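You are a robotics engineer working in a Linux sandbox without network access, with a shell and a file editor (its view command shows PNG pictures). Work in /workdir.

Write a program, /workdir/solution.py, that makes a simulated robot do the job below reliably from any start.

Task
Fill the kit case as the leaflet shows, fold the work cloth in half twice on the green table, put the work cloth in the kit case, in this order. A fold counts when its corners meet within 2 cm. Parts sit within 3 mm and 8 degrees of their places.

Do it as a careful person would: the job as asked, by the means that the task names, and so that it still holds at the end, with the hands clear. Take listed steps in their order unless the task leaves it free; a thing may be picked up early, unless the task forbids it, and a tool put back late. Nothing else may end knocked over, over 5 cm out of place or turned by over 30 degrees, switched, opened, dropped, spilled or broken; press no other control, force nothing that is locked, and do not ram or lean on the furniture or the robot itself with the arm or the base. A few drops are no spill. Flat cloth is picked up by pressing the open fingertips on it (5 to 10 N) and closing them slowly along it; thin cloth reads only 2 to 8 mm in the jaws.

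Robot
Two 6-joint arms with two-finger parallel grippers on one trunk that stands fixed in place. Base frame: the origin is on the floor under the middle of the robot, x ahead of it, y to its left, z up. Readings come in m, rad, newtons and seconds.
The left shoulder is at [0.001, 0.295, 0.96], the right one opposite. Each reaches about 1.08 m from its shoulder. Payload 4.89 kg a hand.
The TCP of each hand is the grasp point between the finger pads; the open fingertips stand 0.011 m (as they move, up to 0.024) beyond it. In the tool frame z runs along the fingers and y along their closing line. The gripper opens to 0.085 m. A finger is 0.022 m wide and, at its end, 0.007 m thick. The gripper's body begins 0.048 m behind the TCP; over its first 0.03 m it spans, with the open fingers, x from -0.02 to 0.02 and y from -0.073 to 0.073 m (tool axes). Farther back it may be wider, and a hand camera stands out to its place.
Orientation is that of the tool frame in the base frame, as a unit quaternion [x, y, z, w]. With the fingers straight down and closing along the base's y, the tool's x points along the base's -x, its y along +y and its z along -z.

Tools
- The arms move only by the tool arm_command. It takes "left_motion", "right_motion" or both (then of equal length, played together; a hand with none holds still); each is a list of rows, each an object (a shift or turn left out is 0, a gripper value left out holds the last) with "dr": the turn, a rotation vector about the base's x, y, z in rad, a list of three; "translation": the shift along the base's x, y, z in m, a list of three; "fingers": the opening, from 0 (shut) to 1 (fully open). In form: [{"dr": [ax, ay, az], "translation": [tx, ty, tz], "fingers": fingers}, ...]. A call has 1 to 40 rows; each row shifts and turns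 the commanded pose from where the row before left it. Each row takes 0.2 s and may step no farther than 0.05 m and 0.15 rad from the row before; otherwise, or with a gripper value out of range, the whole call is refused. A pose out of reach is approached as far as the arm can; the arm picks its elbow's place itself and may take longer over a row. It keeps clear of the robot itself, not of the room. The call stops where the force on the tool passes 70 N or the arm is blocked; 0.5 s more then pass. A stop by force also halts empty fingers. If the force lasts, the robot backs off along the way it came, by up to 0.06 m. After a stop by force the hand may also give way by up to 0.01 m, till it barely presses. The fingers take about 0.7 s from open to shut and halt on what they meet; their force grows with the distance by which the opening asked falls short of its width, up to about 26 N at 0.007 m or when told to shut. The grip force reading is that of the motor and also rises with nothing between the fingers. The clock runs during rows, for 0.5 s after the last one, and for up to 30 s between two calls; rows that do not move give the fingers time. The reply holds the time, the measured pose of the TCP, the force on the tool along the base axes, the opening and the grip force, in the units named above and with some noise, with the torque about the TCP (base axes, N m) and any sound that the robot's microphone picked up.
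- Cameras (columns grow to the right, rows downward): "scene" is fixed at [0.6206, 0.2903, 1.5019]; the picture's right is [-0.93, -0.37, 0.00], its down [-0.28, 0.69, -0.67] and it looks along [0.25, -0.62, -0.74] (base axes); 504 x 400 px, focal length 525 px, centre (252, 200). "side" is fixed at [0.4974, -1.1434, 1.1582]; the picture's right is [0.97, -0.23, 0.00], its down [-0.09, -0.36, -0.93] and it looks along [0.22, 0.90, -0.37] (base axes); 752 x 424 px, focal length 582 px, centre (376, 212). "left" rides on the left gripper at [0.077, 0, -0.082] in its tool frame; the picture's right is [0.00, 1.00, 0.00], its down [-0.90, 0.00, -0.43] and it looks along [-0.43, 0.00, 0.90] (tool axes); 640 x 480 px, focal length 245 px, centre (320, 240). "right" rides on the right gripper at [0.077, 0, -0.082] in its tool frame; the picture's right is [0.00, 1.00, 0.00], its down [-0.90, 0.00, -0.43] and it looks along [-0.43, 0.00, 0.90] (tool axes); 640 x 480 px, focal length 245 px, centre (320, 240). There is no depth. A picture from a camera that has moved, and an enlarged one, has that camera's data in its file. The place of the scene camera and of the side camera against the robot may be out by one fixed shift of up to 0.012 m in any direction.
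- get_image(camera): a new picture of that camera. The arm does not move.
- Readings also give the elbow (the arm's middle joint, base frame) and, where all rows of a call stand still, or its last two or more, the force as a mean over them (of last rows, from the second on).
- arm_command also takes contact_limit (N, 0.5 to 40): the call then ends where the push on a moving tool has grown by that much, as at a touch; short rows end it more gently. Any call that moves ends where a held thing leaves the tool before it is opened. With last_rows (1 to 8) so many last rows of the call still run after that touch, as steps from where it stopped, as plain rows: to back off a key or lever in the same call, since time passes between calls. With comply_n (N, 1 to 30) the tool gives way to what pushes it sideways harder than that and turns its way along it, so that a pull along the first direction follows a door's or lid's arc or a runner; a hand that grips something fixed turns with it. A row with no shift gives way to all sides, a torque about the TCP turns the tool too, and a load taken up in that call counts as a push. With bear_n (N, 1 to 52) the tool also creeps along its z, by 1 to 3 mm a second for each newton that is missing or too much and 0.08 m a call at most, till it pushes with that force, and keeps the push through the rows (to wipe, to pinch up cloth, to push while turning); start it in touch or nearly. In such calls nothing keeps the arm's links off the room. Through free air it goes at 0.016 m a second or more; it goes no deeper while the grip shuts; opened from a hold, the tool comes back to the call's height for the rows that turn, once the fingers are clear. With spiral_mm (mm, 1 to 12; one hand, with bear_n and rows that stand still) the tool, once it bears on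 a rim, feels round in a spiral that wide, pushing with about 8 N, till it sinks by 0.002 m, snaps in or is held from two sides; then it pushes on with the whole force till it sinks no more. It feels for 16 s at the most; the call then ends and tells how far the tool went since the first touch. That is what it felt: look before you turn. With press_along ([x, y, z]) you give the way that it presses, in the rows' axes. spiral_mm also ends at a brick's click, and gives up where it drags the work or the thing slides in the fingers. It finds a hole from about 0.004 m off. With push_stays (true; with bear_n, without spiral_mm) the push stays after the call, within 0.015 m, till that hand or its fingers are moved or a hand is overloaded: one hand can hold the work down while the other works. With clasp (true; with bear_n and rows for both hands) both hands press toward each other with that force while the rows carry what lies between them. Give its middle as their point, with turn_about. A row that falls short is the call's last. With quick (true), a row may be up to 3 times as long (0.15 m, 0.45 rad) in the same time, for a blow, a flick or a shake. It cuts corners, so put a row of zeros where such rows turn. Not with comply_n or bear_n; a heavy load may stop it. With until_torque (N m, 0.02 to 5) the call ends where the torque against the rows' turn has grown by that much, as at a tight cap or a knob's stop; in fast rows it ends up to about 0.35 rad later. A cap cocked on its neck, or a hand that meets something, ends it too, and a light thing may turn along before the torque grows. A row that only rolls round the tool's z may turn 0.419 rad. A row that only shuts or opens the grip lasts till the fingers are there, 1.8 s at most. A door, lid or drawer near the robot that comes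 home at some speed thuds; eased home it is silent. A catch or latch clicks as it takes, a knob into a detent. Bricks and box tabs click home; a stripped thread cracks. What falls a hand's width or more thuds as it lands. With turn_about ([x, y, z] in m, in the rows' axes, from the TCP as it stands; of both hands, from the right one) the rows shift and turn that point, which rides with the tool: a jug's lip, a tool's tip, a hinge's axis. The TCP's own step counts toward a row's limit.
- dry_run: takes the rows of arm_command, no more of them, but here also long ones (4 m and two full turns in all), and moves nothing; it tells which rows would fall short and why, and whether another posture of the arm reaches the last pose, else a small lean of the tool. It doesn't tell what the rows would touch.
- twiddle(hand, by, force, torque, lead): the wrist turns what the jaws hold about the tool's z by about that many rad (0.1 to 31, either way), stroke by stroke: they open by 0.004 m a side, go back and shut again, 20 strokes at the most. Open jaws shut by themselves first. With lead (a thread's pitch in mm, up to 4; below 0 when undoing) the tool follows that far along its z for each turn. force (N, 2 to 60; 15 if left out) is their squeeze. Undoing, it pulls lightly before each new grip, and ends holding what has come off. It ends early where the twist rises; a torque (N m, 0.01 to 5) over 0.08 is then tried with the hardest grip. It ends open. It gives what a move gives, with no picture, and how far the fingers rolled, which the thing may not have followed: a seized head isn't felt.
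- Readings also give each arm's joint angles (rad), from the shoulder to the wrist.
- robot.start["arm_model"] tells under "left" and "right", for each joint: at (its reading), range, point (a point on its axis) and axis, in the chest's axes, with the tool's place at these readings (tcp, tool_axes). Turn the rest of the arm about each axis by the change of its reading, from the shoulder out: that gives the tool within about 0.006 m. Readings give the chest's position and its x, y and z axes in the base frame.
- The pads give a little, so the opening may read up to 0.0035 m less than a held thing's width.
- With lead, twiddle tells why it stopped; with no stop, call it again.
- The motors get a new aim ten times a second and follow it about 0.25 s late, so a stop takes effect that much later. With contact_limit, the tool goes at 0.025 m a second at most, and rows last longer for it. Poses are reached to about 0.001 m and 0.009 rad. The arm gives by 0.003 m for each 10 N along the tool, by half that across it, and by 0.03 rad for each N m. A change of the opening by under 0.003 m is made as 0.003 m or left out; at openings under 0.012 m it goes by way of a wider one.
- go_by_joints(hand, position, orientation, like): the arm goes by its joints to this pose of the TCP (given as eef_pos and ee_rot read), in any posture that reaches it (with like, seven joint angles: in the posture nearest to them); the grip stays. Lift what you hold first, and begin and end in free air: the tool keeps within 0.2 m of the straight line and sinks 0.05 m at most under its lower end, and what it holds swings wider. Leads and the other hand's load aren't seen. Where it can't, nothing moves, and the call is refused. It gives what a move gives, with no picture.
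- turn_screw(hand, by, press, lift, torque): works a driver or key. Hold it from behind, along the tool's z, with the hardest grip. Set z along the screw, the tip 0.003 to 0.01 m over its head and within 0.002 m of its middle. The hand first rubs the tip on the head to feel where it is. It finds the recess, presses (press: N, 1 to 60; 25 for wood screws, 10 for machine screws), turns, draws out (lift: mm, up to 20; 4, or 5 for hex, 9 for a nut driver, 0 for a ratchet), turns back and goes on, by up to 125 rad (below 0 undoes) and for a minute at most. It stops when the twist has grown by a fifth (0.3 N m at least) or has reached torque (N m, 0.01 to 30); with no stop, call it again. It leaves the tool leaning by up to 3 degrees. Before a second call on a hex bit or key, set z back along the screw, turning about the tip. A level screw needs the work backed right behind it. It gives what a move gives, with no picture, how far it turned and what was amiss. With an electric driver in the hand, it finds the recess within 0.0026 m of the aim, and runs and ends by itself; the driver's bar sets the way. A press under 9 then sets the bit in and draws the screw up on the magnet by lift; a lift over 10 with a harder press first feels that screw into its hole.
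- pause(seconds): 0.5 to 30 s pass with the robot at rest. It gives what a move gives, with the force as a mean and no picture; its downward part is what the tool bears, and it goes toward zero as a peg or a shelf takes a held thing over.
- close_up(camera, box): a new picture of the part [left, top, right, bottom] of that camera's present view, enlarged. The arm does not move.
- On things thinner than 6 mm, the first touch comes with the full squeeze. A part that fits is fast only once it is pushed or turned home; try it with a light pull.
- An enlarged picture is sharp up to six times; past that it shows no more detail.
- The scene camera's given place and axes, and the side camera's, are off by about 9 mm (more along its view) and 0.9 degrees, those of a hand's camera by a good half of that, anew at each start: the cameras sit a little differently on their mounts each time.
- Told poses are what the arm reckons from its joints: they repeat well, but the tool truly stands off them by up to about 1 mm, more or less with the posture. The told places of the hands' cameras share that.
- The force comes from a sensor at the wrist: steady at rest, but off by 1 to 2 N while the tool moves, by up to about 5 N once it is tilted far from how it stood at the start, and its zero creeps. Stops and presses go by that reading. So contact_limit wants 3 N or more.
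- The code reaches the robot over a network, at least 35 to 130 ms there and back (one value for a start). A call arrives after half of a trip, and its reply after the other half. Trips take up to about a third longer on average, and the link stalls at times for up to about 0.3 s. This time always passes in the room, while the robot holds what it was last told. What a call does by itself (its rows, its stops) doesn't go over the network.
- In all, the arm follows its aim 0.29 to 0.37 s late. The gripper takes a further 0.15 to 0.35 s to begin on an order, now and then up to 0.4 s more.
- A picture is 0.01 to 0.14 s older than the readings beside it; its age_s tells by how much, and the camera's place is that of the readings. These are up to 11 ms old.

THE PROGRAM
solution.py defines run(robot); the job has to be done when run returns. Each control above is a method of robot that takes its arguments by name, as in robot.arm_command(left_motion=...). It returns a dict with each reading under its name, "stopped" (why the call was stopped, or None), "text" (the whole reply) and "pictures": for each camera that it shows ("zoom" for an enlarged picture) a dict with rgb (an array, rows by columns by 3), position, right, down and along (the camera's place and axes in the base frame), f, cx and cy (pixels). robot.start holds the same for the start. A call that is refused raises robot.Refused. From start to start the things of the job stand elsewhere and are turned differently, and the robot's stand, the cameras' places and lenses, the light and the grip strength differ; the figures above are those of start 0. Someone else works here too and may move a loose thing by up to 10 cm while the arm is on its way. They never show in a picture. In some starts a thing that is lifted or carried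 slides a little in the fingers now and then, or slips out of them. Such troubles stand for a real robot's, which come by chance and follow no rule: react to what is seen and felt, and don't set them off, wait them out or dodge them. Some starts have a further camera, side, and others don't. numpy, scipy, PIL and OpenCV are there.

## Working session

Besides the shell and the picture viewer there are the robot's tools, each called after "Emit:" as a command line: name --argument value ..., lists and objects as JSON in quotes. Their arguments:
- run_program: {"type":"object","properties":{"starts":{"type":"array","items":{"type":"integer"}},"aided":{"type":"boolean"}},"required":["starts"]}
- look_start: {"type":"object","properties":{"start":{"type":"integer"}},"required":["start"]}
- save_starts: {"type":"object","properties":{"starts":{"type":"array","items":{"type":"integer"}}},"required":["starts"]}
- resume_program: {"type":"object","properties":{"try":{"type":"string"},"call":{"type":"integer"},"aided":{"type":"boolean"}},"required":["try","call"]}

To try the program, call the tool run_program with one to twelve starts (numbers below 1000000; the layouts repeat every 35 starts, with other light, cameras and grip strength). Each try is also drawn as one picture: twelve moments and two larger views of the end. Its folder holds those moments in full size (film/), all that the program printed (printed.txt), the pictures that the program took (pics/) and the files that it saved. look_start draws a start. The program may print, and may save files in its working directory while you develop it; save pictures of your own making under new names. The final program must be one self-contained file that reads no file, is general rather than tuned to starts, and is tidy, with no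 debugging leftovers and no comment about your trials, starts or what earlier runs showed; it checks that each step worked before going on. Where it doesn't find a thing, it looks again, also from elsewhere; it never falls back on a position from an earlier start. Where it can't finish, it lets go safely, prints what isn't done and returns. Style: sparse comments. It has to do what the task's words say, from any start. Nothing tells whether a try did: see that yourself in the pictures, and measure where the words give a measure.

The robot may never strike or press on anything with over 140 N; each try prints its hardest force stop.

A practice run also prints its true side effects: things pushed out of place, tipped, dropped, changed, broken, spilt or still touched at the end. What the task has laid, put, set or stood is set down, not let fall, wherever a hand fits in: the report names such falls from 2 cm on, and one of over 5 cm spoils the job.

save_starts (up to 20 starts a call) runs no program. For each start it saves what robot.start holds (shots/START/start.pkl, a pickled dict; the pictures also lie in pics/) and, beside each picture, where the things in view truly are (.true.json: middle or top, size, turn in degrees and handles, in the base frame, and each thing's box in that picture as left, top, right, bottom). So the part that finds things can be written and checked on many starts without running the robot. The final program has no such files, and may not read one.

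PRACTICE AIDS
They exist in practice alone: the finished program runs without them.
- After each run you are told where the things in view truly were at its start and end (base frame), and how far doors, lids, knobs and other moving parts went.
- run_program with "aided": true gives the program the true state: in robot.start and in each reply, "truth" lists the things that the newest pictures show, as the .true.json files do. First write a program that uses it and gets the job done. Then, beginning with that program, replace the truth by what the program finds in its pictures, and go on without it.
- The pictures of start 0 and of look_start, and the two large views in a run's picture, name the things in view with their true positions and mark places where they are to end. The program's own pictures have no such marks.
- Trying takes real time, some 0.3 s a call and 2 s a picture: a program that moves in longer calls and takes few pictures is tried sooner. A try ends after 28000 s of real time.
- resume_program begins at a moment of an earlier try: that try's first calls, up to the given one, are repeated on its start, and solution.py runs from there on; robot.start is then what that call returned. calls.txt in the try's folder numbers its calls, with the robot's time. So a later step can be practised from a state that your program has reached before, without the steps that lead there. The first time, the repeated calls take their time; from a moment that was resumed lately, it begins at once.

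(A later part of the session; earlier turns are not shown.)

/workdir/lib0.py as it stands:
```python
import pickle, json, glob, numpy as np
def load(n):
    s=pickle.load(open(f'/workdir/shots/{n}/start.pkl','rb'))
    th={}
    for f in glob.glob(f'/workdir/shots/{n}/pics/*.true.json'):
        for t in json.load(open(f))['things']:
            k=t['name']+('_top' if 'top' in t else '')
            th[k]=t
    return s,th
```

View /workdir/v/sc0.png

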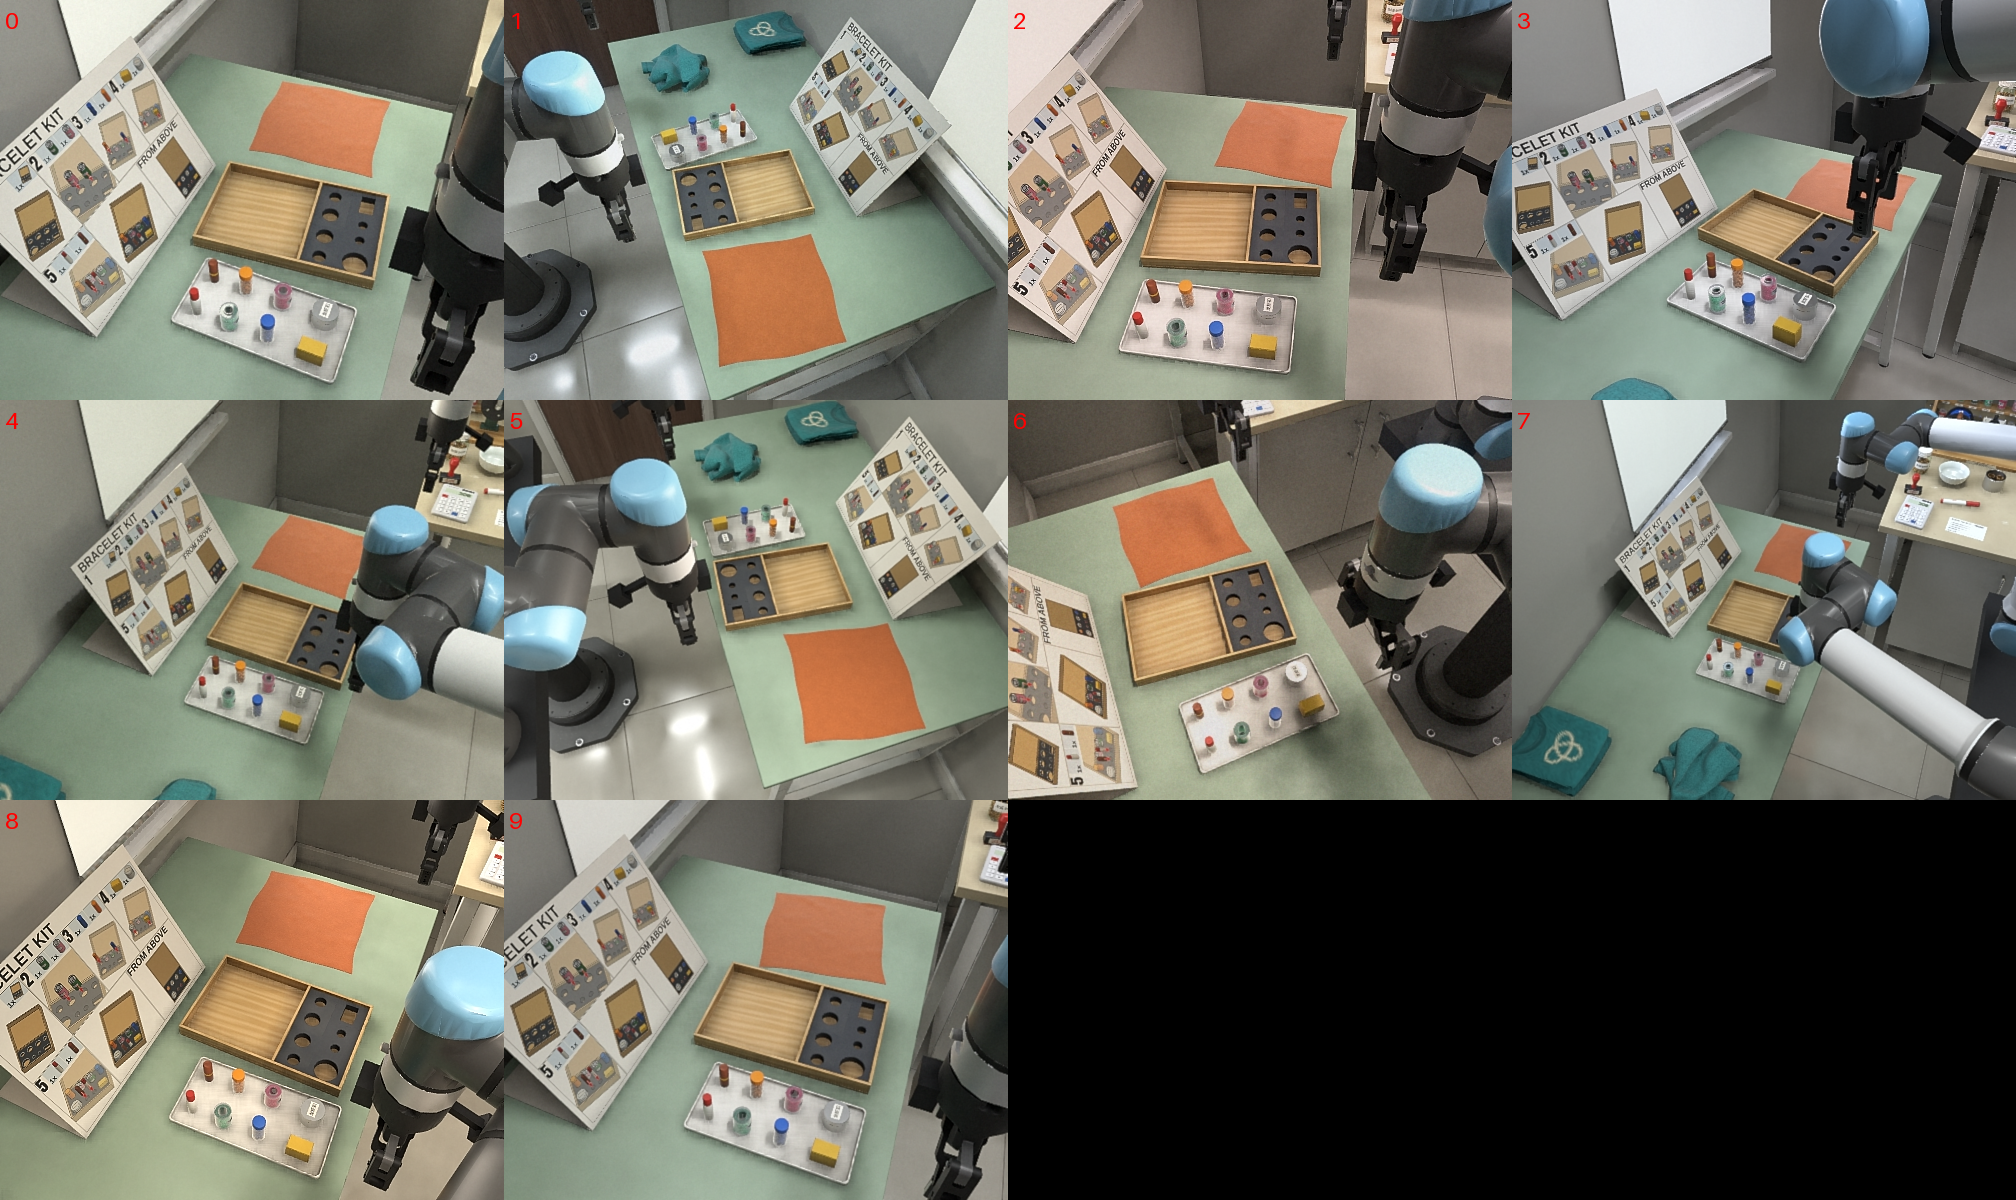

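View /workdir/v/sc2.png

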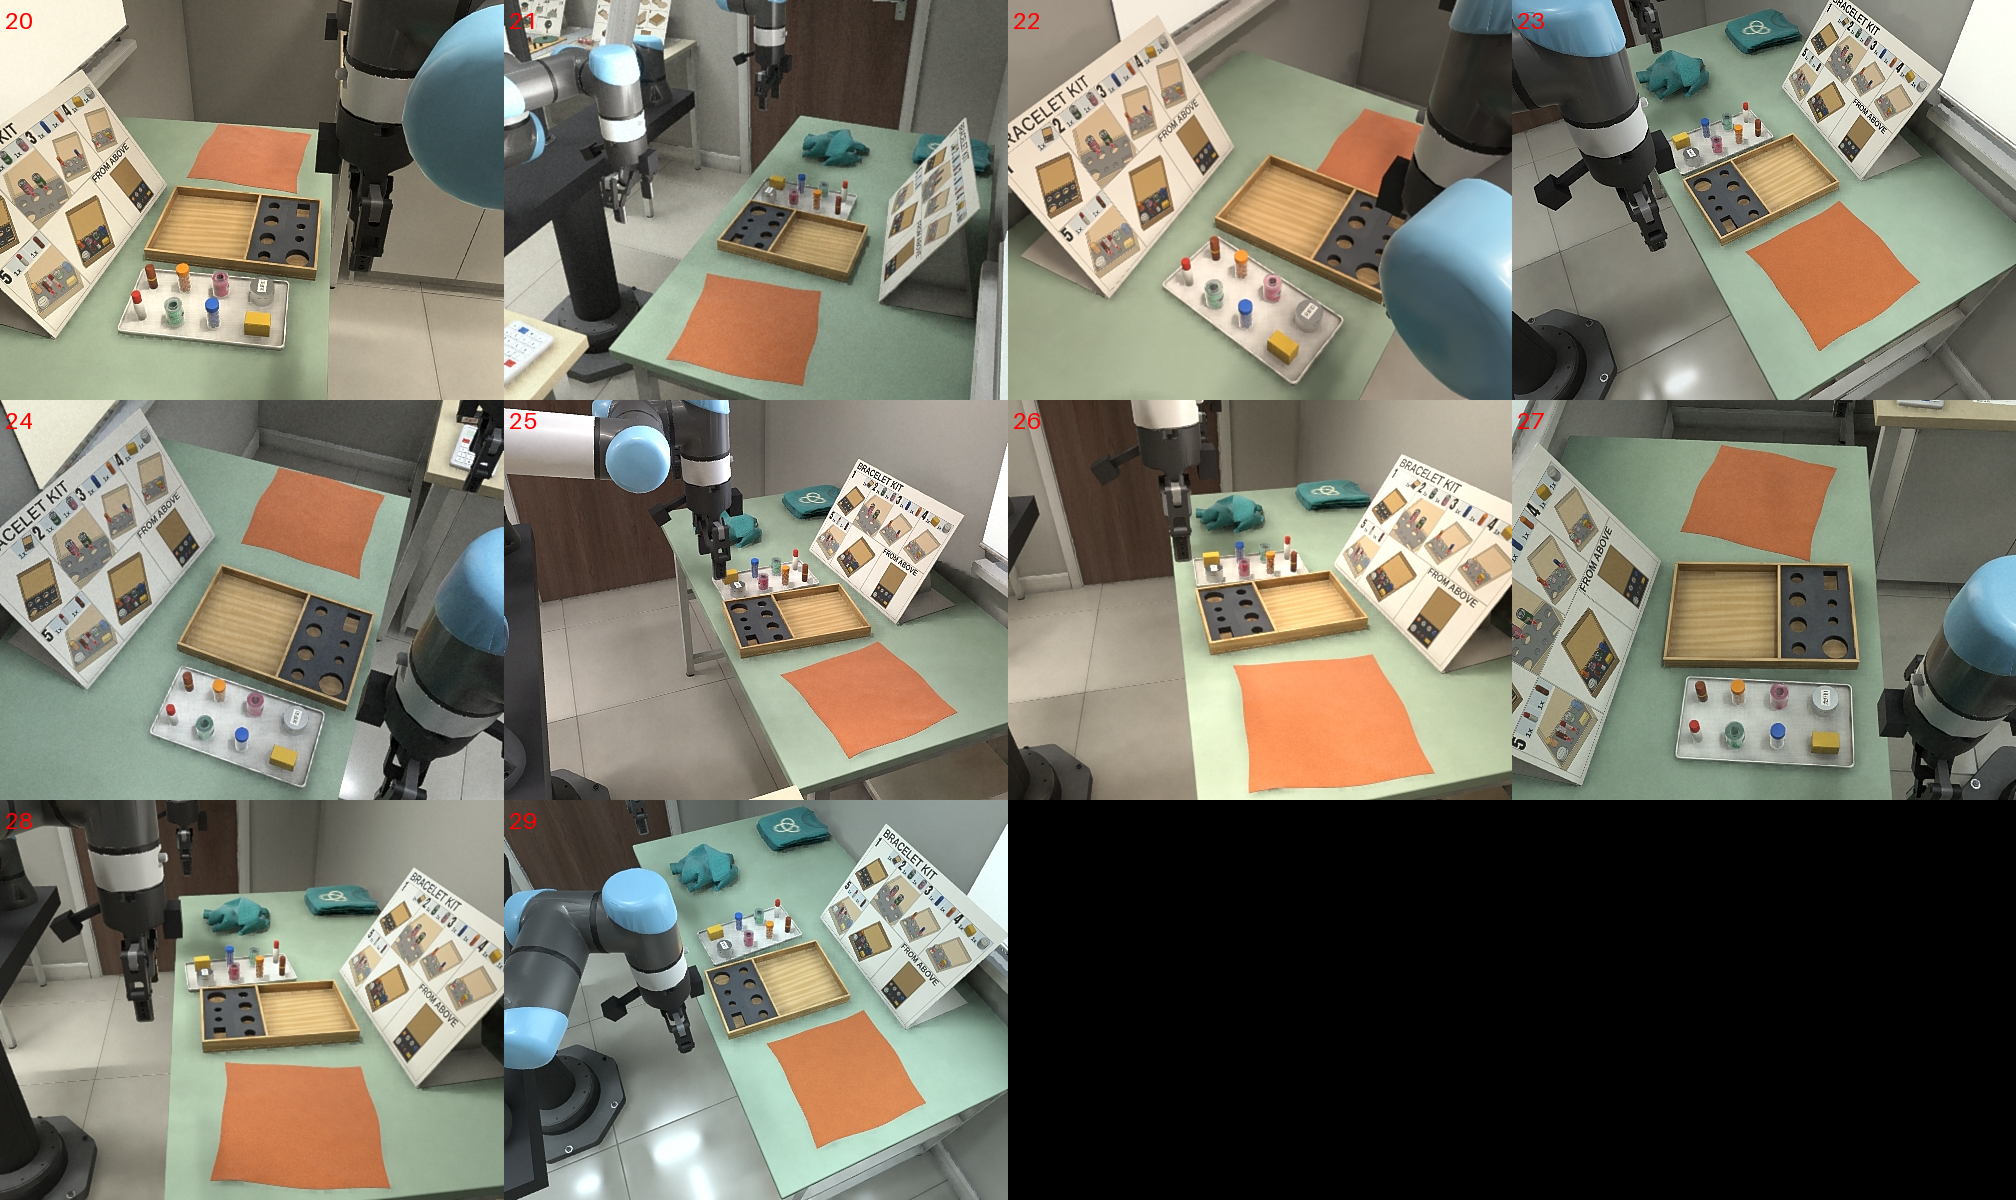

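```bash
cd /workdir; python3 -c "
from lib0 import *
for n in range(40):
    s,th=load(n)
    def f(k): 
        t=th.get(k)
        if not t: return '-'
        return '%.3f,%.3f,%d'%(*t.get('centre',t.get('top'))[:2],t.get('yaw',0))
    c=np.array(th['work cloth']['corners'])
    e=c[1]-c[0]; a=(np.degrees(np.arctan2(e[1],e[0]))+45)%90-45
    print(n,'S' if 'side' in s['pictures'] else ' ','case',f('kit case'),'tray',f('goods tray'),'cloth',f('work cloth'),'%.0f'%a,'%.3f'%np.linalg.norm(e),'tab',f('green table_top'),len(th),[k for k in th if k not in load(0)[1]], np.round(s['left_eef_pos'],2),np.round(s['right_eef_pos'],2))
"
```

```text
0 S case 0.790,-0.303,-85 tray 0.769,-0.102,-90 cloth 0.831,-0.600,0 4 0.263 tab 0.900,-0.145,-90 14 [] [0.56 0.04 1.09] [ 0.5  -0.44  1.01]
1 S case 0.780,-0.268,-96 tray 0.748,-0.050,-85 cloth 0.752,-0.542,0 -9 0.260 tab 0.900,-0.095,-90 14 [] [0.55 0.08 1.08] [ 0.52 -0.41  0.99]
2 S case 0.787,-0.156,-85 tray 0.786,0.053,-89 cloth 0.732,-0.448,0 -6 0.260 tab 0.900,0.005,-90 15 ['calculator'] [0.56 0.07 1.04] [ 0.64 -0.39  1.02]
3 S case 0.789,-0.151,-95 tray 0.758,0.052,-90 cloth 0.748,-0.417,0 2 0.262 tab 0.900,0.005,-90 16 ['calculator', 'rubber stamp'] [0.55 0.08 1.03] [ 0.62 -0.47  0.98]
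4 S case 0.748,-0.143,-92 tray 0.755,0.050,-90 cloth 0.775,-0.455,0 -5 0.260 tab 0.900,0.005,-90 15 ['calculator'] [0.55 0.09 1.01] [ 0.53 -0.43  1.06]
5 S case 0.750,-0.205,-95 tray 0.742,0.003,-91 cloth 0.825,-0.493,0 -9 0.259 tab 0.900,-0.045,-90 14 [] [0.55 0.08 1.01] [ 0.5  -0.39  1.01]
6 S case 0.791,-0.212,-98 tray 0.770,0.003,-91 cloth 0.766,-0.481,0 -2 0.263 tab 0.900,-0.045,-90 15 ['calculator'] [0.62 0.04 1.01] [ 0.63 -0.43  0.99]
7 S case 0.765,-0.241,-90 tray 0.755,-0.050,-90 cloth 0.761,-0.551,0 -2 0.263 tab 0.900,-0.095,-90 14 [] [0.56 0.03 1.07] [ 0.62 -0.46  1.04]
8 S case 0.783,-0.140,-90 tray 0.742,0.052,-88 cloth 0.837,-0.445,0 5 0.262 tab 0.900,0.005,-90 15 ['calculator'] [0.55 0.12 1.  ] [ 0.61 -0.4   1.  ]
9 S case 0.787,-0.198,-88 tray 0.755,0.000,-90 cloth 0.803,-0.477,0 10 0.263 tab 0.900,-0.045,-90 15 ['calculator'] [0.55 0.11 1.01] [ 0.52 -0.43  1.05]
10 S case 0.780,-0.146,-93 tray 0.755,0.050,-90 cloth 0.735,-0.424,0 -5 0.260 tab 0.900,0.005,-90 14 [] [0.54 0.16 1.01] [ 0.54 -0.35  1.08]
11 S case 0.778,-0.158,-89 tray 0.762,0.054,-94 cloth 0.795,-0.442,0 -5 0.260 tab 0.900,0.005,-90 15 ['calculator'] [0.58 0.17 0.99] [ 0.65 -0.45  1.02]
12 S case 0.752,-0.158,-93 tray 0.787,0.045,-85 cloth 0.707,-0.404,0 -1 0.263 tab 0.900,0.005,-90 15 ['calculator'] [0.55 0.11 0.98] [ 0.61 -0.4   1.02]
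13 S case 0.747,-0.139,-91 tray 0.755,0.050,-90 cloth 0.831,-0.413,0 -4 0.261 tab 0.900,0.005,-90 14 [] [0.55 0.11 1.03] [ 0.63 -0.39  1.08]
14 S case 0.842,-0.213,-95 tray 0.819,-0.001,-88 cloth 0.789,-0.461,0 -1 0.263 tab 0.950,-0.045,-90 14 [] [0.55 0.13 1.03] [ 0.58 -0.37  1.08]
15 S case 0.775,-0.151,-95 tray 0.788,0.054,-88 cloth 0.766,-0.431,0 -2 0.263 tab 0.900,0.005,-90 14 [] [0.62 0.16 1.02] [ 0.51 -0.32  1.08]
16 S case 0.824,-0.199,-93 tray 0.782,-0.004,-89 cloth 0.762,-0.482,0 2 0.262 tab 0.950,-0.045,-90 14 ['calculator'] [0.56 0.05 1.04] [ 0.63 -0.4   1.  ]
17 S case 0.781,-0.209,-89 tray 0.750,-0.002,-91 cloth 0.833,-0.500,0 2 0.262 tab 0.900,-0.045,-90 14 [] [0.55 0.09 1.07] [ 0.61 -0.4   1.06]
18 S case 0.832,-0.191,-88 tray 0.805,0.000,-90 cloth 0.865,-0.460,0 1 0.263 tab 0.950,-0.045,-90 14 [] [0.65 0.05 0.99] [ 0.66 -0.42  1.06]
19 S case 0.753,-0.299,-93 tray 0.755,-0.100,-90 cloth 0.829,-0.583,0 9 0.262 tab 0.900,-0.145,-90 14 [] [0.56 0.06 1.06] [ 0.52 -0.47  0.98]
20 S case 0.749,-0.262,-91 tray 0.770,-0.073,-89 cloth 0.766,-0.553,0 -5 0.260 tab 0.900,-0.095,-90 14 [] [0.56 0.02 1.03] [ 0.56 -0.43  1.  ]
21 S case 0.789,-0.140,-91 tray 0.755,0.050,-90 cloth 0.798,-0.438,0 8 0.263 tab 0.900,0.005,-90 15 ['calculator'] [0.64 0.07 1.01] [ 0.57 -0.45  0.98]
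22 S case 0.765,-0.159,-87 tray 0.777,0.048,-96 cloth 0.714,-0.411,0 1 0.262 tab 0.900,0.005,-90 14 [] [0.55 0.08 1.04] [ 0.65 -0.36  1.01]
23 S case 0.771,-0.149,-88 tray 0.749,0.047,-89 cloth 0.800,-0.415,0 4 0.263 tab 0.900,0.005,-90 14 [] [0.66 0.17 1.  ] [ 0.48 -0.37  1.08]
24 S case 0.745,-0.190,-92 tray 0.755,0.000,-90 cloth 0.760,-0.513,0 -2 0.262 tab 0.900,-0.045,-90 14 [] [0.55 0.1  1.08] [ 0.52 -0.38  1.07]
25 S case 0.756,-0.147,-95 tray 0.755,0.050,-90 cloth 0.803,-0.431,0 6 0.263 tab 0.900,0.005,-90 14 [] [0.54 0.13 1.07] [ 0.5  -0.35  1.08]
26 S case 0.771,-0.155,-87 tray 0.749,0.044,-91 cloth 0.778,-0.444,0 -4 0.260 tab 0.900,0.005,-90 14 [] [0.66 0.14 1.01] [ 0.58 -0.35  1.03]
27 S case 0.773,-0.192,-88 tray 0.755,0.000,-90 cloth 0.792,-0.481,0 -13 0.260 tab 0.900,-0.045,-90 14 [] [0.59 0.12 0.99] [ 0.66 -0.44  1.03]
28 S case 0.789,-0.205,-90 tray 0.729,-0.003,-85 cloth 0.784,-0.490,0 -8 0.260 tab 0.900,-0.045,-90 15 ['calculator'] [0.62 0.09 0.99] [ 0.57 -0.49  1.01]
29 S case 0.760,-0.301,-93 tray 0.773,-0.099,-88 cloth 0.806,-0.573,0 -1 0.260 tab 0.900,-0.145,-90 14 [] [0.56 0.03 1.08] [ 0.49 -0.46  0.98]
30 S case 0.777,-0.261,-92 tray - cloth 0.813,-0.521,0 -7 0.260 tab 0.900,-0.095,-90 13 ['calculator'] [0.44 0.5  1.06] [ 0.57 -0.52  1.04]
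31 S case 0.788,-0.238,-90 tray 0.773,-0.047,-93 cloth 0.792,-0.529,0 10 0.262 tab 0.900,-0.095,-90 15 ['calculator'] [0.59 0.09 1.03] [ 0.56 -0.46  0.99]
32 S case 0.785,-0.151,-93 tray 0.753,0.053,-90 cloth 0.793,-0.432,0 10 0.263 tab 0.900,0.005,-90 15 ['calculator', 'rubber stamp'] [0.55 0.08 1.07] [ 0.64 -0.49  1.01]
33 S case 0.810,-0.209,-99 tray 0.805,0.000,-90 cloth 0.777,-0.484,0 -5 0.260 tab 0.950,-0.045,-90 13 [] [0.56 0.06 1.07] [ 0.56 -0.42  1.07]
34 S case 0.808,-0.263,-94 tray 0.822,-0.050,-90 cloth 0.780,-0.554,0 -2 0.263 tab 0.950,-0.095,-90 14 [] [0.64 0.06 1.  ] [ 0.53 -0.4   0.99]
35 S case 0.790,-0.303,-85 tray 0.769,-0.102,-90 cloth 0.831,-0.600,0 4 0.263 tab 0.900,-0.145,-90 14 [] [0.65 0.04 1.02] [ 0.43 -0.46  1.03]
36 S case 0.780,-0.268,-97 tray 0.748,-0.050,-85 cloth 0.752,-0.542,0 -9 0.259 tab 0.900,-0.095,-90 16 ['calculator', 'order card'] [ 0.56 -0.    1.04] [ 0.51 -0.55  1.06]
37 S case 0.787,-0.156,-85 tray 0.786,0.053,-89 cloth 0.732,-0.448,0 -6 0.260 tab 0.900,0.005,-90 14 [] [0.64 0.09 1.02] [ 0.65 -0.38  1.09]
38 S case 0.789,-0.151,-95 tray 0.758,0.053,-90 cloth 0.749,-0.416,0 2 0.263 tab 0.900,0.005,-90 15 ['calculator'] [0.54 0.16 0.98] [ 0.59 -0.44  1.07]
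39 S case 0.748,-0.143,-92 tray 0.755,0.050,-90 cloth 0.775,-0.455,0 -5 0.260 tab 0.900,0.005,-90 14 [] [0.63 0.16 1.09] [ 0.58 -0.32  0.99]
```

```bash
cd /workdir; cat > solution.py <<'E'
import numpy as np, pickle
from scipy.spatial.transform import Rotation as R
DOWN=R.from_quat([0,1,0,0])
def run(robot):
    st=robot.start
    log=[]
    def move(hand,pos,rot,**kw):
        nonlocal st
        p=np.array(st[hand+'_eef_pos']); r=R.from_quat(st[hand+'_ee_rot'])
        d=np.array(pos)-p; dr=(rot*r.inv()).as_rotvec()
        n=int(max(1,np.ceil(np.linalg.norm(d)/0.04),np.ceil(np.linalg.norm(dr)/0.12)))
        st=robot.arm_command(**{hand+'_motion':[{'translation':list(d/n),'dr':list(dr/n)}]*n},**kw)
        print(st['text']); print(list(st.keys()), list(st.get('pictures',{})))
    T={t['name']:t for t in robot.start['truth']['things']} if isinstance(robot.start['truth'],dict) else {t['name']:t for t in robot.start['truth'] if 'centre' in t}
    c=np.array(T['kit case']['centre']); tr=np.array(T['goods tray']['centre'])
    move('left',[0.5,0.35,1.05],DOWN)
    move('right',[0.80,c[1]+0.05,1.05],R.from_rotvec([0,-0.6,0])*DOWN)
    r=robot.get_image(camera='right'); print(r['text']); log.append(r)
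    for box in ([120,40,520,340],[160,60,320,180],[320,60,480,180],[160,180,320,300],[320,180,480,300]):
        r=robot.close_up(camera='right',box=box); print(r['text'], {k:v for k,v in r['pictures']['zoom'].items() if k!='rgb'}, r['pictures']['zoom']['rgb'].shape); log.append(r)
    move('right',[c[0]-0.05,c[1],0.92],DOWN)
    r=robot.get_image(camera='right'); log.append(r)
    r=robot.close_up(camera='right',box=[170,80,470,305]); log.append(r)
    move('right',[tr[0],tr[1],0.95],DOWN)
    r=robot.get_image(camera='right'); log.append(r)
    r=robot.close_up(camera='right',box=[170,80,470,305]); log.append(r)
    pickle.dump(log,open('log.pkl','wb'))
E
```

```text
(no output)
```

Emit:
run_program --starts '[0]' --aided true

```text
start 0: the program ran to its end; ended at 10 s after 14 calls; force stops 0; side effects: none; picture: runs/003_start0/film.png
truly, at the start (base frame, m): kit case middle [0.79, -0.303, 0.755], turned -85.0 degrees; amber bead tube middle [0.814, -0.135, 0.772], turned -90.0 degrees; rose kit spool middle [0.75, -0.135, 0.766], turned -90.0 degrees; mint kit spool middle [0.815, -0.069, 0.766], turned -90.0 degrees; blue bead tube middle [0.751, -0.069, 0.772], turned -90.0 degrees; clasp tin middle [0.678, -0.133, 0.759], turned -90.0 degrees; needle case middle [0.872, -0.135, 0.77], turned -90.0 degrees; glue stick middle [0.873, -0.069, 0.775], turned -90.0 degrees; wax block middle [0.679, -0.066, 0.76], turned 0.0 degrees; work cloth middle [0.831, -0.6, 0.741], its own corners [[0.685, -0.477, 0.741], [0.706, -0.736, 0.741], [0.968, -0.719, 0.741], [0.947, -0.46, 0.741]], 100% lying open; green table top [0.9, -0.145, 0.74], turned -90.0 degrees; kit case top [0.854, -0.297, 0.746], turned -85.0 degrees; teal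 t-shirt middle [0.757, 0.217, 0.762], its own corners (two of the hem, then the upper outer ends) [[0.706, 0.21, 0.745], [0.725, 0.219, 0.742], [0.795, 0.16, 0.741], [0.673, 0.295, 0.741]], the middle of its top edge [0.805, 0.261, 0.742], 23% lying open; goods tray middle [0.769, -0.102, 0.746], turned -90.0 degrees
truly, at the end (base frame, m): kit case middle [0.79, -0.303, 0.755], turned -85.0 degrees; amber bead tube middle [0.814, -0.135, 0.772], turned -90.0 degrees; rose kit spool middle [0.75, -0.135, 0.766], turned -90.0 degrees; mint kit spool middle [0.815, -0.069, 0.766], turned -90.0 degrees; blue bead tube middle [0.751, -0.069, 0.772], turned -90.0 degrees; clasp tin middle [0.678, -0.133, 0.759], turned -90.0 degrees; needle case middle [0.872, -0.135, 0.77], turned -90.0 degrees; glue stick middle [0.873, -0.069, 0.775], turned -90.0 degrees; wax block middle [0.679, -0.066, 0.76], turned 0.0 degrees; work cloth middle [0.831, -0.6, 0.741], its own corners [[0.685, -0.477, 0.741], [0.706, -0.736, 0.741], [0.968, -0.719, 0.741], [0.947, -0.46, 0.741]], 100% lying open; green table top [0.9, -0.145, 0.74], turned -90.0 degrees; kit case top [0.854, -0.297, 0.746], turned -85.0 degrees; goods tray middle [0.769, -0.102, 0.746], turned -90.0 degrees; kit leaflet middle [1.09, -0.18, 0.873], turned -91.0 degrees; teal t-shirt middle [0.757, 0.217, 0.762], its own corners (two of the hem, then the upper outer ends) [[0.706, 0.21, 0.745], [0.725, 0.219, 0.742], [0.795, 0.16, 0.741], [0.673, 0.295, 0.741]], the middle of its top edge [0.805, 0.261, 0.742], 23% lying open
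1e-01, -6.000e-04, -5.049e-01]), 'f': 979.1, 'cx': 0.0, 'cy': 240.0, 'age_s': 0.04} (480, 640, 3)
time_s: 7.5
left_eef_pos: [0.4998, 0.3495, 1.0497]
left_ee_rot: [0.0, 1.0, 0.0, 0.0]
left_contact_force: [0.3, -0.3, -0.4]
left_moment: [0.07, 0.02, -0.03]
left_width: 0.0853
left_finger_force: 0.1
left_joint angles: [-0.147, -0.134, 0.0, 1.936, 1.801, 1.571, -0.147]
left_elbow: [0.0049, 0.4051, 1.3809]
right_eef_pos: [0.74, -0.3031, 0.9202]
right_ee_rot: [0.0, 1.0, -0.001, 0.004]
right_contact_force: [1.5, 1.2, 0.3]
right_moment: [-0.17, 0.21, -0.01]
right_width: 0.0853
right_finger_force: 0.0
right_joint angles: [-0.024, 0.541, 0.0, 1.459, 2.007, 1.573, -0.024]
right_elbow: [0.2791, -0.418, 1.324]
right joints allow a turn about the tool's z of: [2.967, -2.967]
chest position: [-0.0, -0.0001, 0.96]
chest axes: [[1.0, 0.0, 0.0], [0.0, 1.0, 0.0], [0.0, 0.0, 1.0]]
['stopped', 'text', 'time_s', 'left_eef_pos', 'left_ee_rot', 'left_contact_force', 'left_moment', 'left_width', 'left_finger_force', 'left_joint angles', 'left_elbow', 'right_eef_pos', 'right_ee_rot', 'right_contact_force', 'right_moment', 'right_width', 'right_finger_force', 'right_joint angles', 'right_elbow', "right joints allow a turn about the tool's z of", 'chest position', 'chest axes', 'truth', 'pictures'] []
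time_s: 9.7
left_eef_pos: [0.4997, 0.3497, 1.0496]
left_ee_rot: [0.0, 1.0, 0.0, 0.0]
left_contact_force: [0.2, -0.1, -0.3]
left_moment: [0.02, 0.03, -0.01]
left_width: 0.0853
left_finger_force: 0.1
left_joint angles: [-0.147, -0.134, 0.0, 1.936, 1.801, 1.571, -0.147]
left_elbow: [0.0049, 0.4051, 1.3809]
right_eef_pos: [0.7683, -0.102, 0.9498]
right_ee_rot: [0.0, 1.0, 0.001, 0.001]
right_contact_force: [0.1, 0.7, 0.2]
right_moment: [-0.12, -0.01, -0.03]
right_width: 0.0853
right_finger_force: 0.1
right_joint angles: [0.248, 0.724, 0.0, 1.068, 1.796, 1.569, 0.248]
right_elbow: [0.3309, -0.3441, 1.2779]
right joints allow a turn about the tool's z of: [2.793, -3.316]
chest position: [-0.0, -0.0, 0.96]
chest axes: [[1.0, 0.0001, 0.0], [-0.0001, 1.0, -0.0001], [0.0, 0.0001, 1.0]]
['stopped', 'text', 'time_s', 'left_eef_pos', 'left_ee_rot', 'left_contact_force', 'left_moment', 'left_width', 'left_finger_force', 'left_joint angles', 'left_elbow', 'right_eef_pos', 'right_ee_rot', 'right_contact_force', 'right_moment', 'right_width', 'right_finger_force', 'right_joint angles', 'right_elbow', "right joints allow a turn about the tool's z of", 'chest position', 'chest axes', 'truth', 'pictures'] []
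```

```bash
cd /workdir; ls -R runs/003_start0; cat runs/003_start0/calls.txt | cut -c1-200; head -60 runs/003_start0/printed.txt | cut -c1-400
```

```text
runs/003_start0:
calls.txt
film
film.png
log.pkl
pics
printed.txt
solution.py

runs/003_start0/film:
00_0s.png
01_0s.png
02_0s.png
03_5s.png
04_5s.png
05_5s.png
06_5s.png
07_5s.png
08_5s.png
09_10s.png
10_10s.png
11_10s.png

runs/003_start0/pics:
000_left.json
000_left.png
000_right.json
000_right.png
000_scene.json
000_scene.png
000_side.json
000_side.png
004_right.json
004_right.png
005_zoom.json
005_zoom.png
006_zoom.json
006_zoom.png
007_zoom.json
007_zoom.png
008_zoom.json
008_zoom.png
009_zoom.json
009_zoom.png
011_right.json
011_right.png
012_zoom.json
012_zoom.png
014_right.json
014_right.png
015_zoom.json
015_zoom.png
1 2.6 s arm_command
2 5.1 s arm_command
3 5.2 s get_image
4 5.3 s close_up
5 5.4 s close_up
6 5.5 s close_up
7 5.6 s close_up
8 5.8 s close_up
9 7.5 s arm_command
10 7.6 s get_image
11 7.7 s close_up
12 9.7 s arm_command
13 9.9 s get_image
14 10.0 s close_up
time_s: 2.6
left_eef_pos: [0.4996, 0.3498, 1.0496]
left_ee_rot: [0.0, 1.0, -0.002, 0.0]
left_contact_force: [0.4, 0.1, -0.4]
left_moment: [0.0, 0.06, -0.01]
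left_width: 0.0853
left_finger_force: 0.0
left_joint angles: [-0.148, -0.136, 0.0, 1.937, 1.801, 1.567, -0.15]
left_elbow: [0.0041, 0.4051, 1.3809]
right_eef_pos: [0.4976, -0.4406, 1.0092]
right_ee_rot: [0.0, 1.0, 0.0, 0.0]
right_contact_force: [0.1, 0.9, 0.2]
right_moment: [-0.13, 0.01, -0.01]
right_width: 0.0853
right_finger_force: 0.1
right_joint angles: [-0.358, -0.124, 0.0, 2.033, 1.909, 1.571, -0.358]
right_elbow: [0.013, -0.395, 1.382]
left joints allow a turn about the tool's z of: [2.793, -3.142]
chest position: [-0.0, -0.0, 0.96]
chest axes: [[1.0, 0.0001, 0.0], [-0.0001, 1.0, -0.0001], [0.0, 0.0001, 1.0]]
['stopped', 'text', 'time_s', 'left_eef_pos', 'left_ee_rot', 'left_contact_force', 'left_moment', 'left_width', 'left_finger_force', 'left_joint angles', 'left_elbow', 'right_eef_pos', 'right_ee_rot', 'right_contact_force', 'right_moment', 'right_width', 'right_finger_force', 'right_joint angles', 'right_elbow', "left joints allow a turn about the tool's z of", 'chest position', 'chest axes', 'tru
time_s: 5.1
left_eef_pos: [0.4998, 0.3497, 1.0496]
left_ee_rot: [0.0, 1.0, 0.0, 0.0]
left_contact_force: [0.2, -0.1, -0.2]
left_moment: [0.05, 0.02, -0.02]
left_width: 0.0853
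left_finger_force: 0.0
left_joint angles: [-0.147, -0.134, 0.0, 1.936, 1.801, 1.571, -0.147]
left_elbow: [0.0049, 0.4051, 1.3809]
right_eef_pos: [0.7994, -0.2529, 1.0496]
right_ee_rot: [0.001, 0.956, 0.0, 0.292]
right_contact_force: [0.8, 1.9, 1.2]
right_moment: [-0.27, 0.16, -0.14]
right_width: 0.0853
right_finger_force: 0.1
right_joint angles: [0.054, 0.408, 0.0, 1.569, 2.571, 1.6, 0.045]
right_elbow: [0.2288, -0.4039, 1.3499]
right joints allow a turn about the tool's z of: [2.967, -2.967]
chest position: [0.0001, -0.0, 0.96]
chest axes: [[1.0, 0.0001, -0.0001], [-0.0001, 1.0, -0.0001], [0.0001, 0.0001, 1.0]]
['stopped', 'text', 'time_s', 'left_eef_pos', 'left_ee_rot', 'left_contact_force', 'left_moment', 'left_width', 'left_finger_force', 'left_joint angles', 'left_elbow', 'right_eef_pos', 'right_ee_rot', 'right_contact_force', 'right_moment', 'right_width', 'right_finger_force', 'right_joint angles', 'right_elbow', "right joints allow a turn about the tool's z of", 'chest position', 'chest axes', 'tr
taken
1.60 times; it has an f, cx and cy of its own {'position': array([ 0.6907, -0.2519,  1.0737]), 'right': array([1.7e-03, 1.0e+00, 9.0e-04]), 'down': array([ 0.5055, -0.0016,  0.8627]), 'along': array([ 0.8627, -0.0011, -0.5055]), 'f': 391.6, 'cx': 320.0, 'cy': 320.0, 'age_s': 0.019} (480, 640, 3)
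4.00 times; it has an f, cx and cy of its own {'position': array([ 0.6908, -0.252 ,  1.0736]), 'right': array([0.0016, 1.    , 0.001 ]), 'down': array([ 0.5052, -0.0016,  0.8629]), 'along': array([ 0.8629, -0.0009, -0.5052]), 'f': 979.1, 'cx': 640.0, 'cy': 720.0, 'age_s': 0.042} (480, 640, 3)
4.00 times; it has an f, cx and cy of its own {'position': array([ 0.6908, -0.2521,  1.0735]), 'right': array([0.0016, 1.    , 0.0011]), 'down': array([ 0.5049, -0.0017,  0.8631]), 'along': array([ 8.631e-01, -8.000e-04, -5.049e-01]), 'f': 979.1, 'cx': 0.0, 'cy': 720.0, 'age_s': 0.02} (480, 640, 3)
4.00 times; it has an f, cx and cy of its own {'position': array([ 0.6909, -0.2523,  1.0734]), 'right': array([0.0016, 1.    , 0.0017]), 'down': array([ 0.505 , -0.0023,  0.8631]), 'along': array([ 8.631e-01, -6.000e-04, -5.050e-01]), 'f': 979.1, 'cx': 640.0, 'cy': 240.0, 'age_s': 0.03} (480, 640, 3)
4.00 times; it has an f, cx and cy of its own {'position': array([ 0.6909, -0.2523,  1.0734]), 'right': array([0.0016, 1.    , 0.0017]), 'down': array([ 0.5049, -0.0023,  0.8631]), 'along': array([ 8.631e-01, -6.000e-04, -5.049e-01]), 'f': 979.1, 'cx': 0.0, 'cy': 240.0, 'age_s': 0.04} (480, 640, 3)
time_s: 7.5
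left_eef_pos: [0.4998, 0.3495, 1.0497]
left_ee_rot: [0.0, 1.0, 0.0, 0.0]
left_contact_force: [0.3, -0.3, -0.4]
left_moment: [0.07, 0.02, -0.03]
left_width: 0.0853
left_finger_force: 0.1
left_joint angles: [-0.147, -0.134, 0.0, 1.936, 1.801, 1.571, -0.147]
left_elbow: [0.0049, 0.4051, 1.3809]
right_eef_pos: [0.74, -0.3031, 0.9202]
right_ee_rot: [0.0, 1.0, -0.001, 0.004]
right_contact_force: [1.5, 1.2, 0.3]
```

View /workdir/runs/003_start0/pics/005_zoom.png

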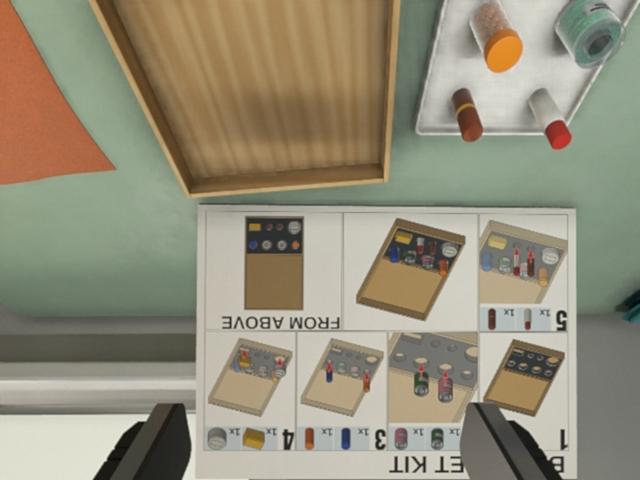

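View /workdir/runs/003_start0/pics/012_zoom.png

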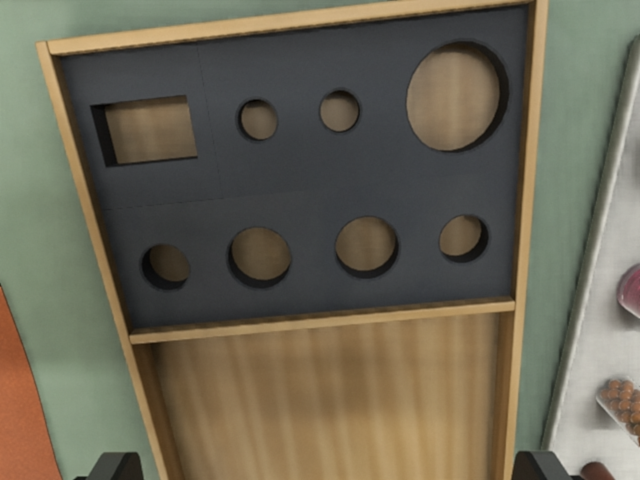

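View /workdir/runs/003_start0/pics/015_zoom.png

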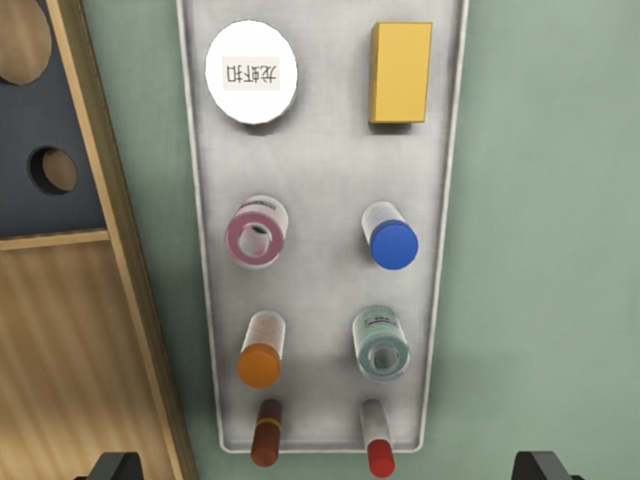

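View /workdir/runs/003_start0/pics/011_right.png

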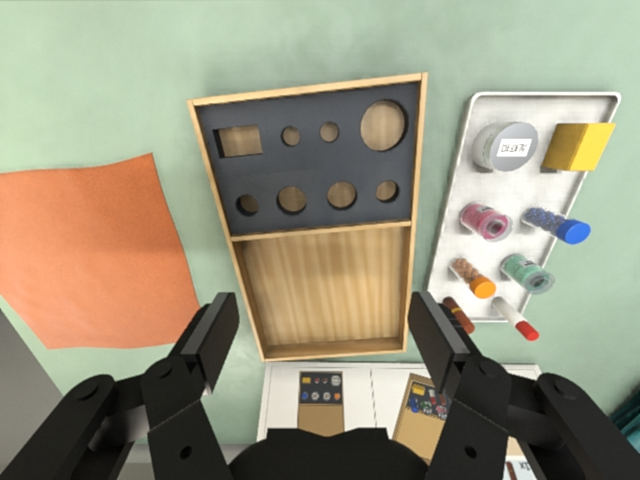

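```bash
cd /workdir; python3 -c "
from PIL import Image
p='runs/003_start0/pics/'
W=Image.new('RGB',(1280,960))
for i,(n,x,y) in enumerate([(6,0,0),(7,640,0),(8,0,480),(9,640,480)]):
    W.paste(Image.open(p+'%03d_zoom.png'%n),(x,y))
W=W.crop((300,300,1280,960)).rotate(180); W=W.resize((int(W.width*1.6),int(W.height*1.6)),Image.LANCZOS); W.save('v/leaf.png')
"
```

```text
(no output)
```

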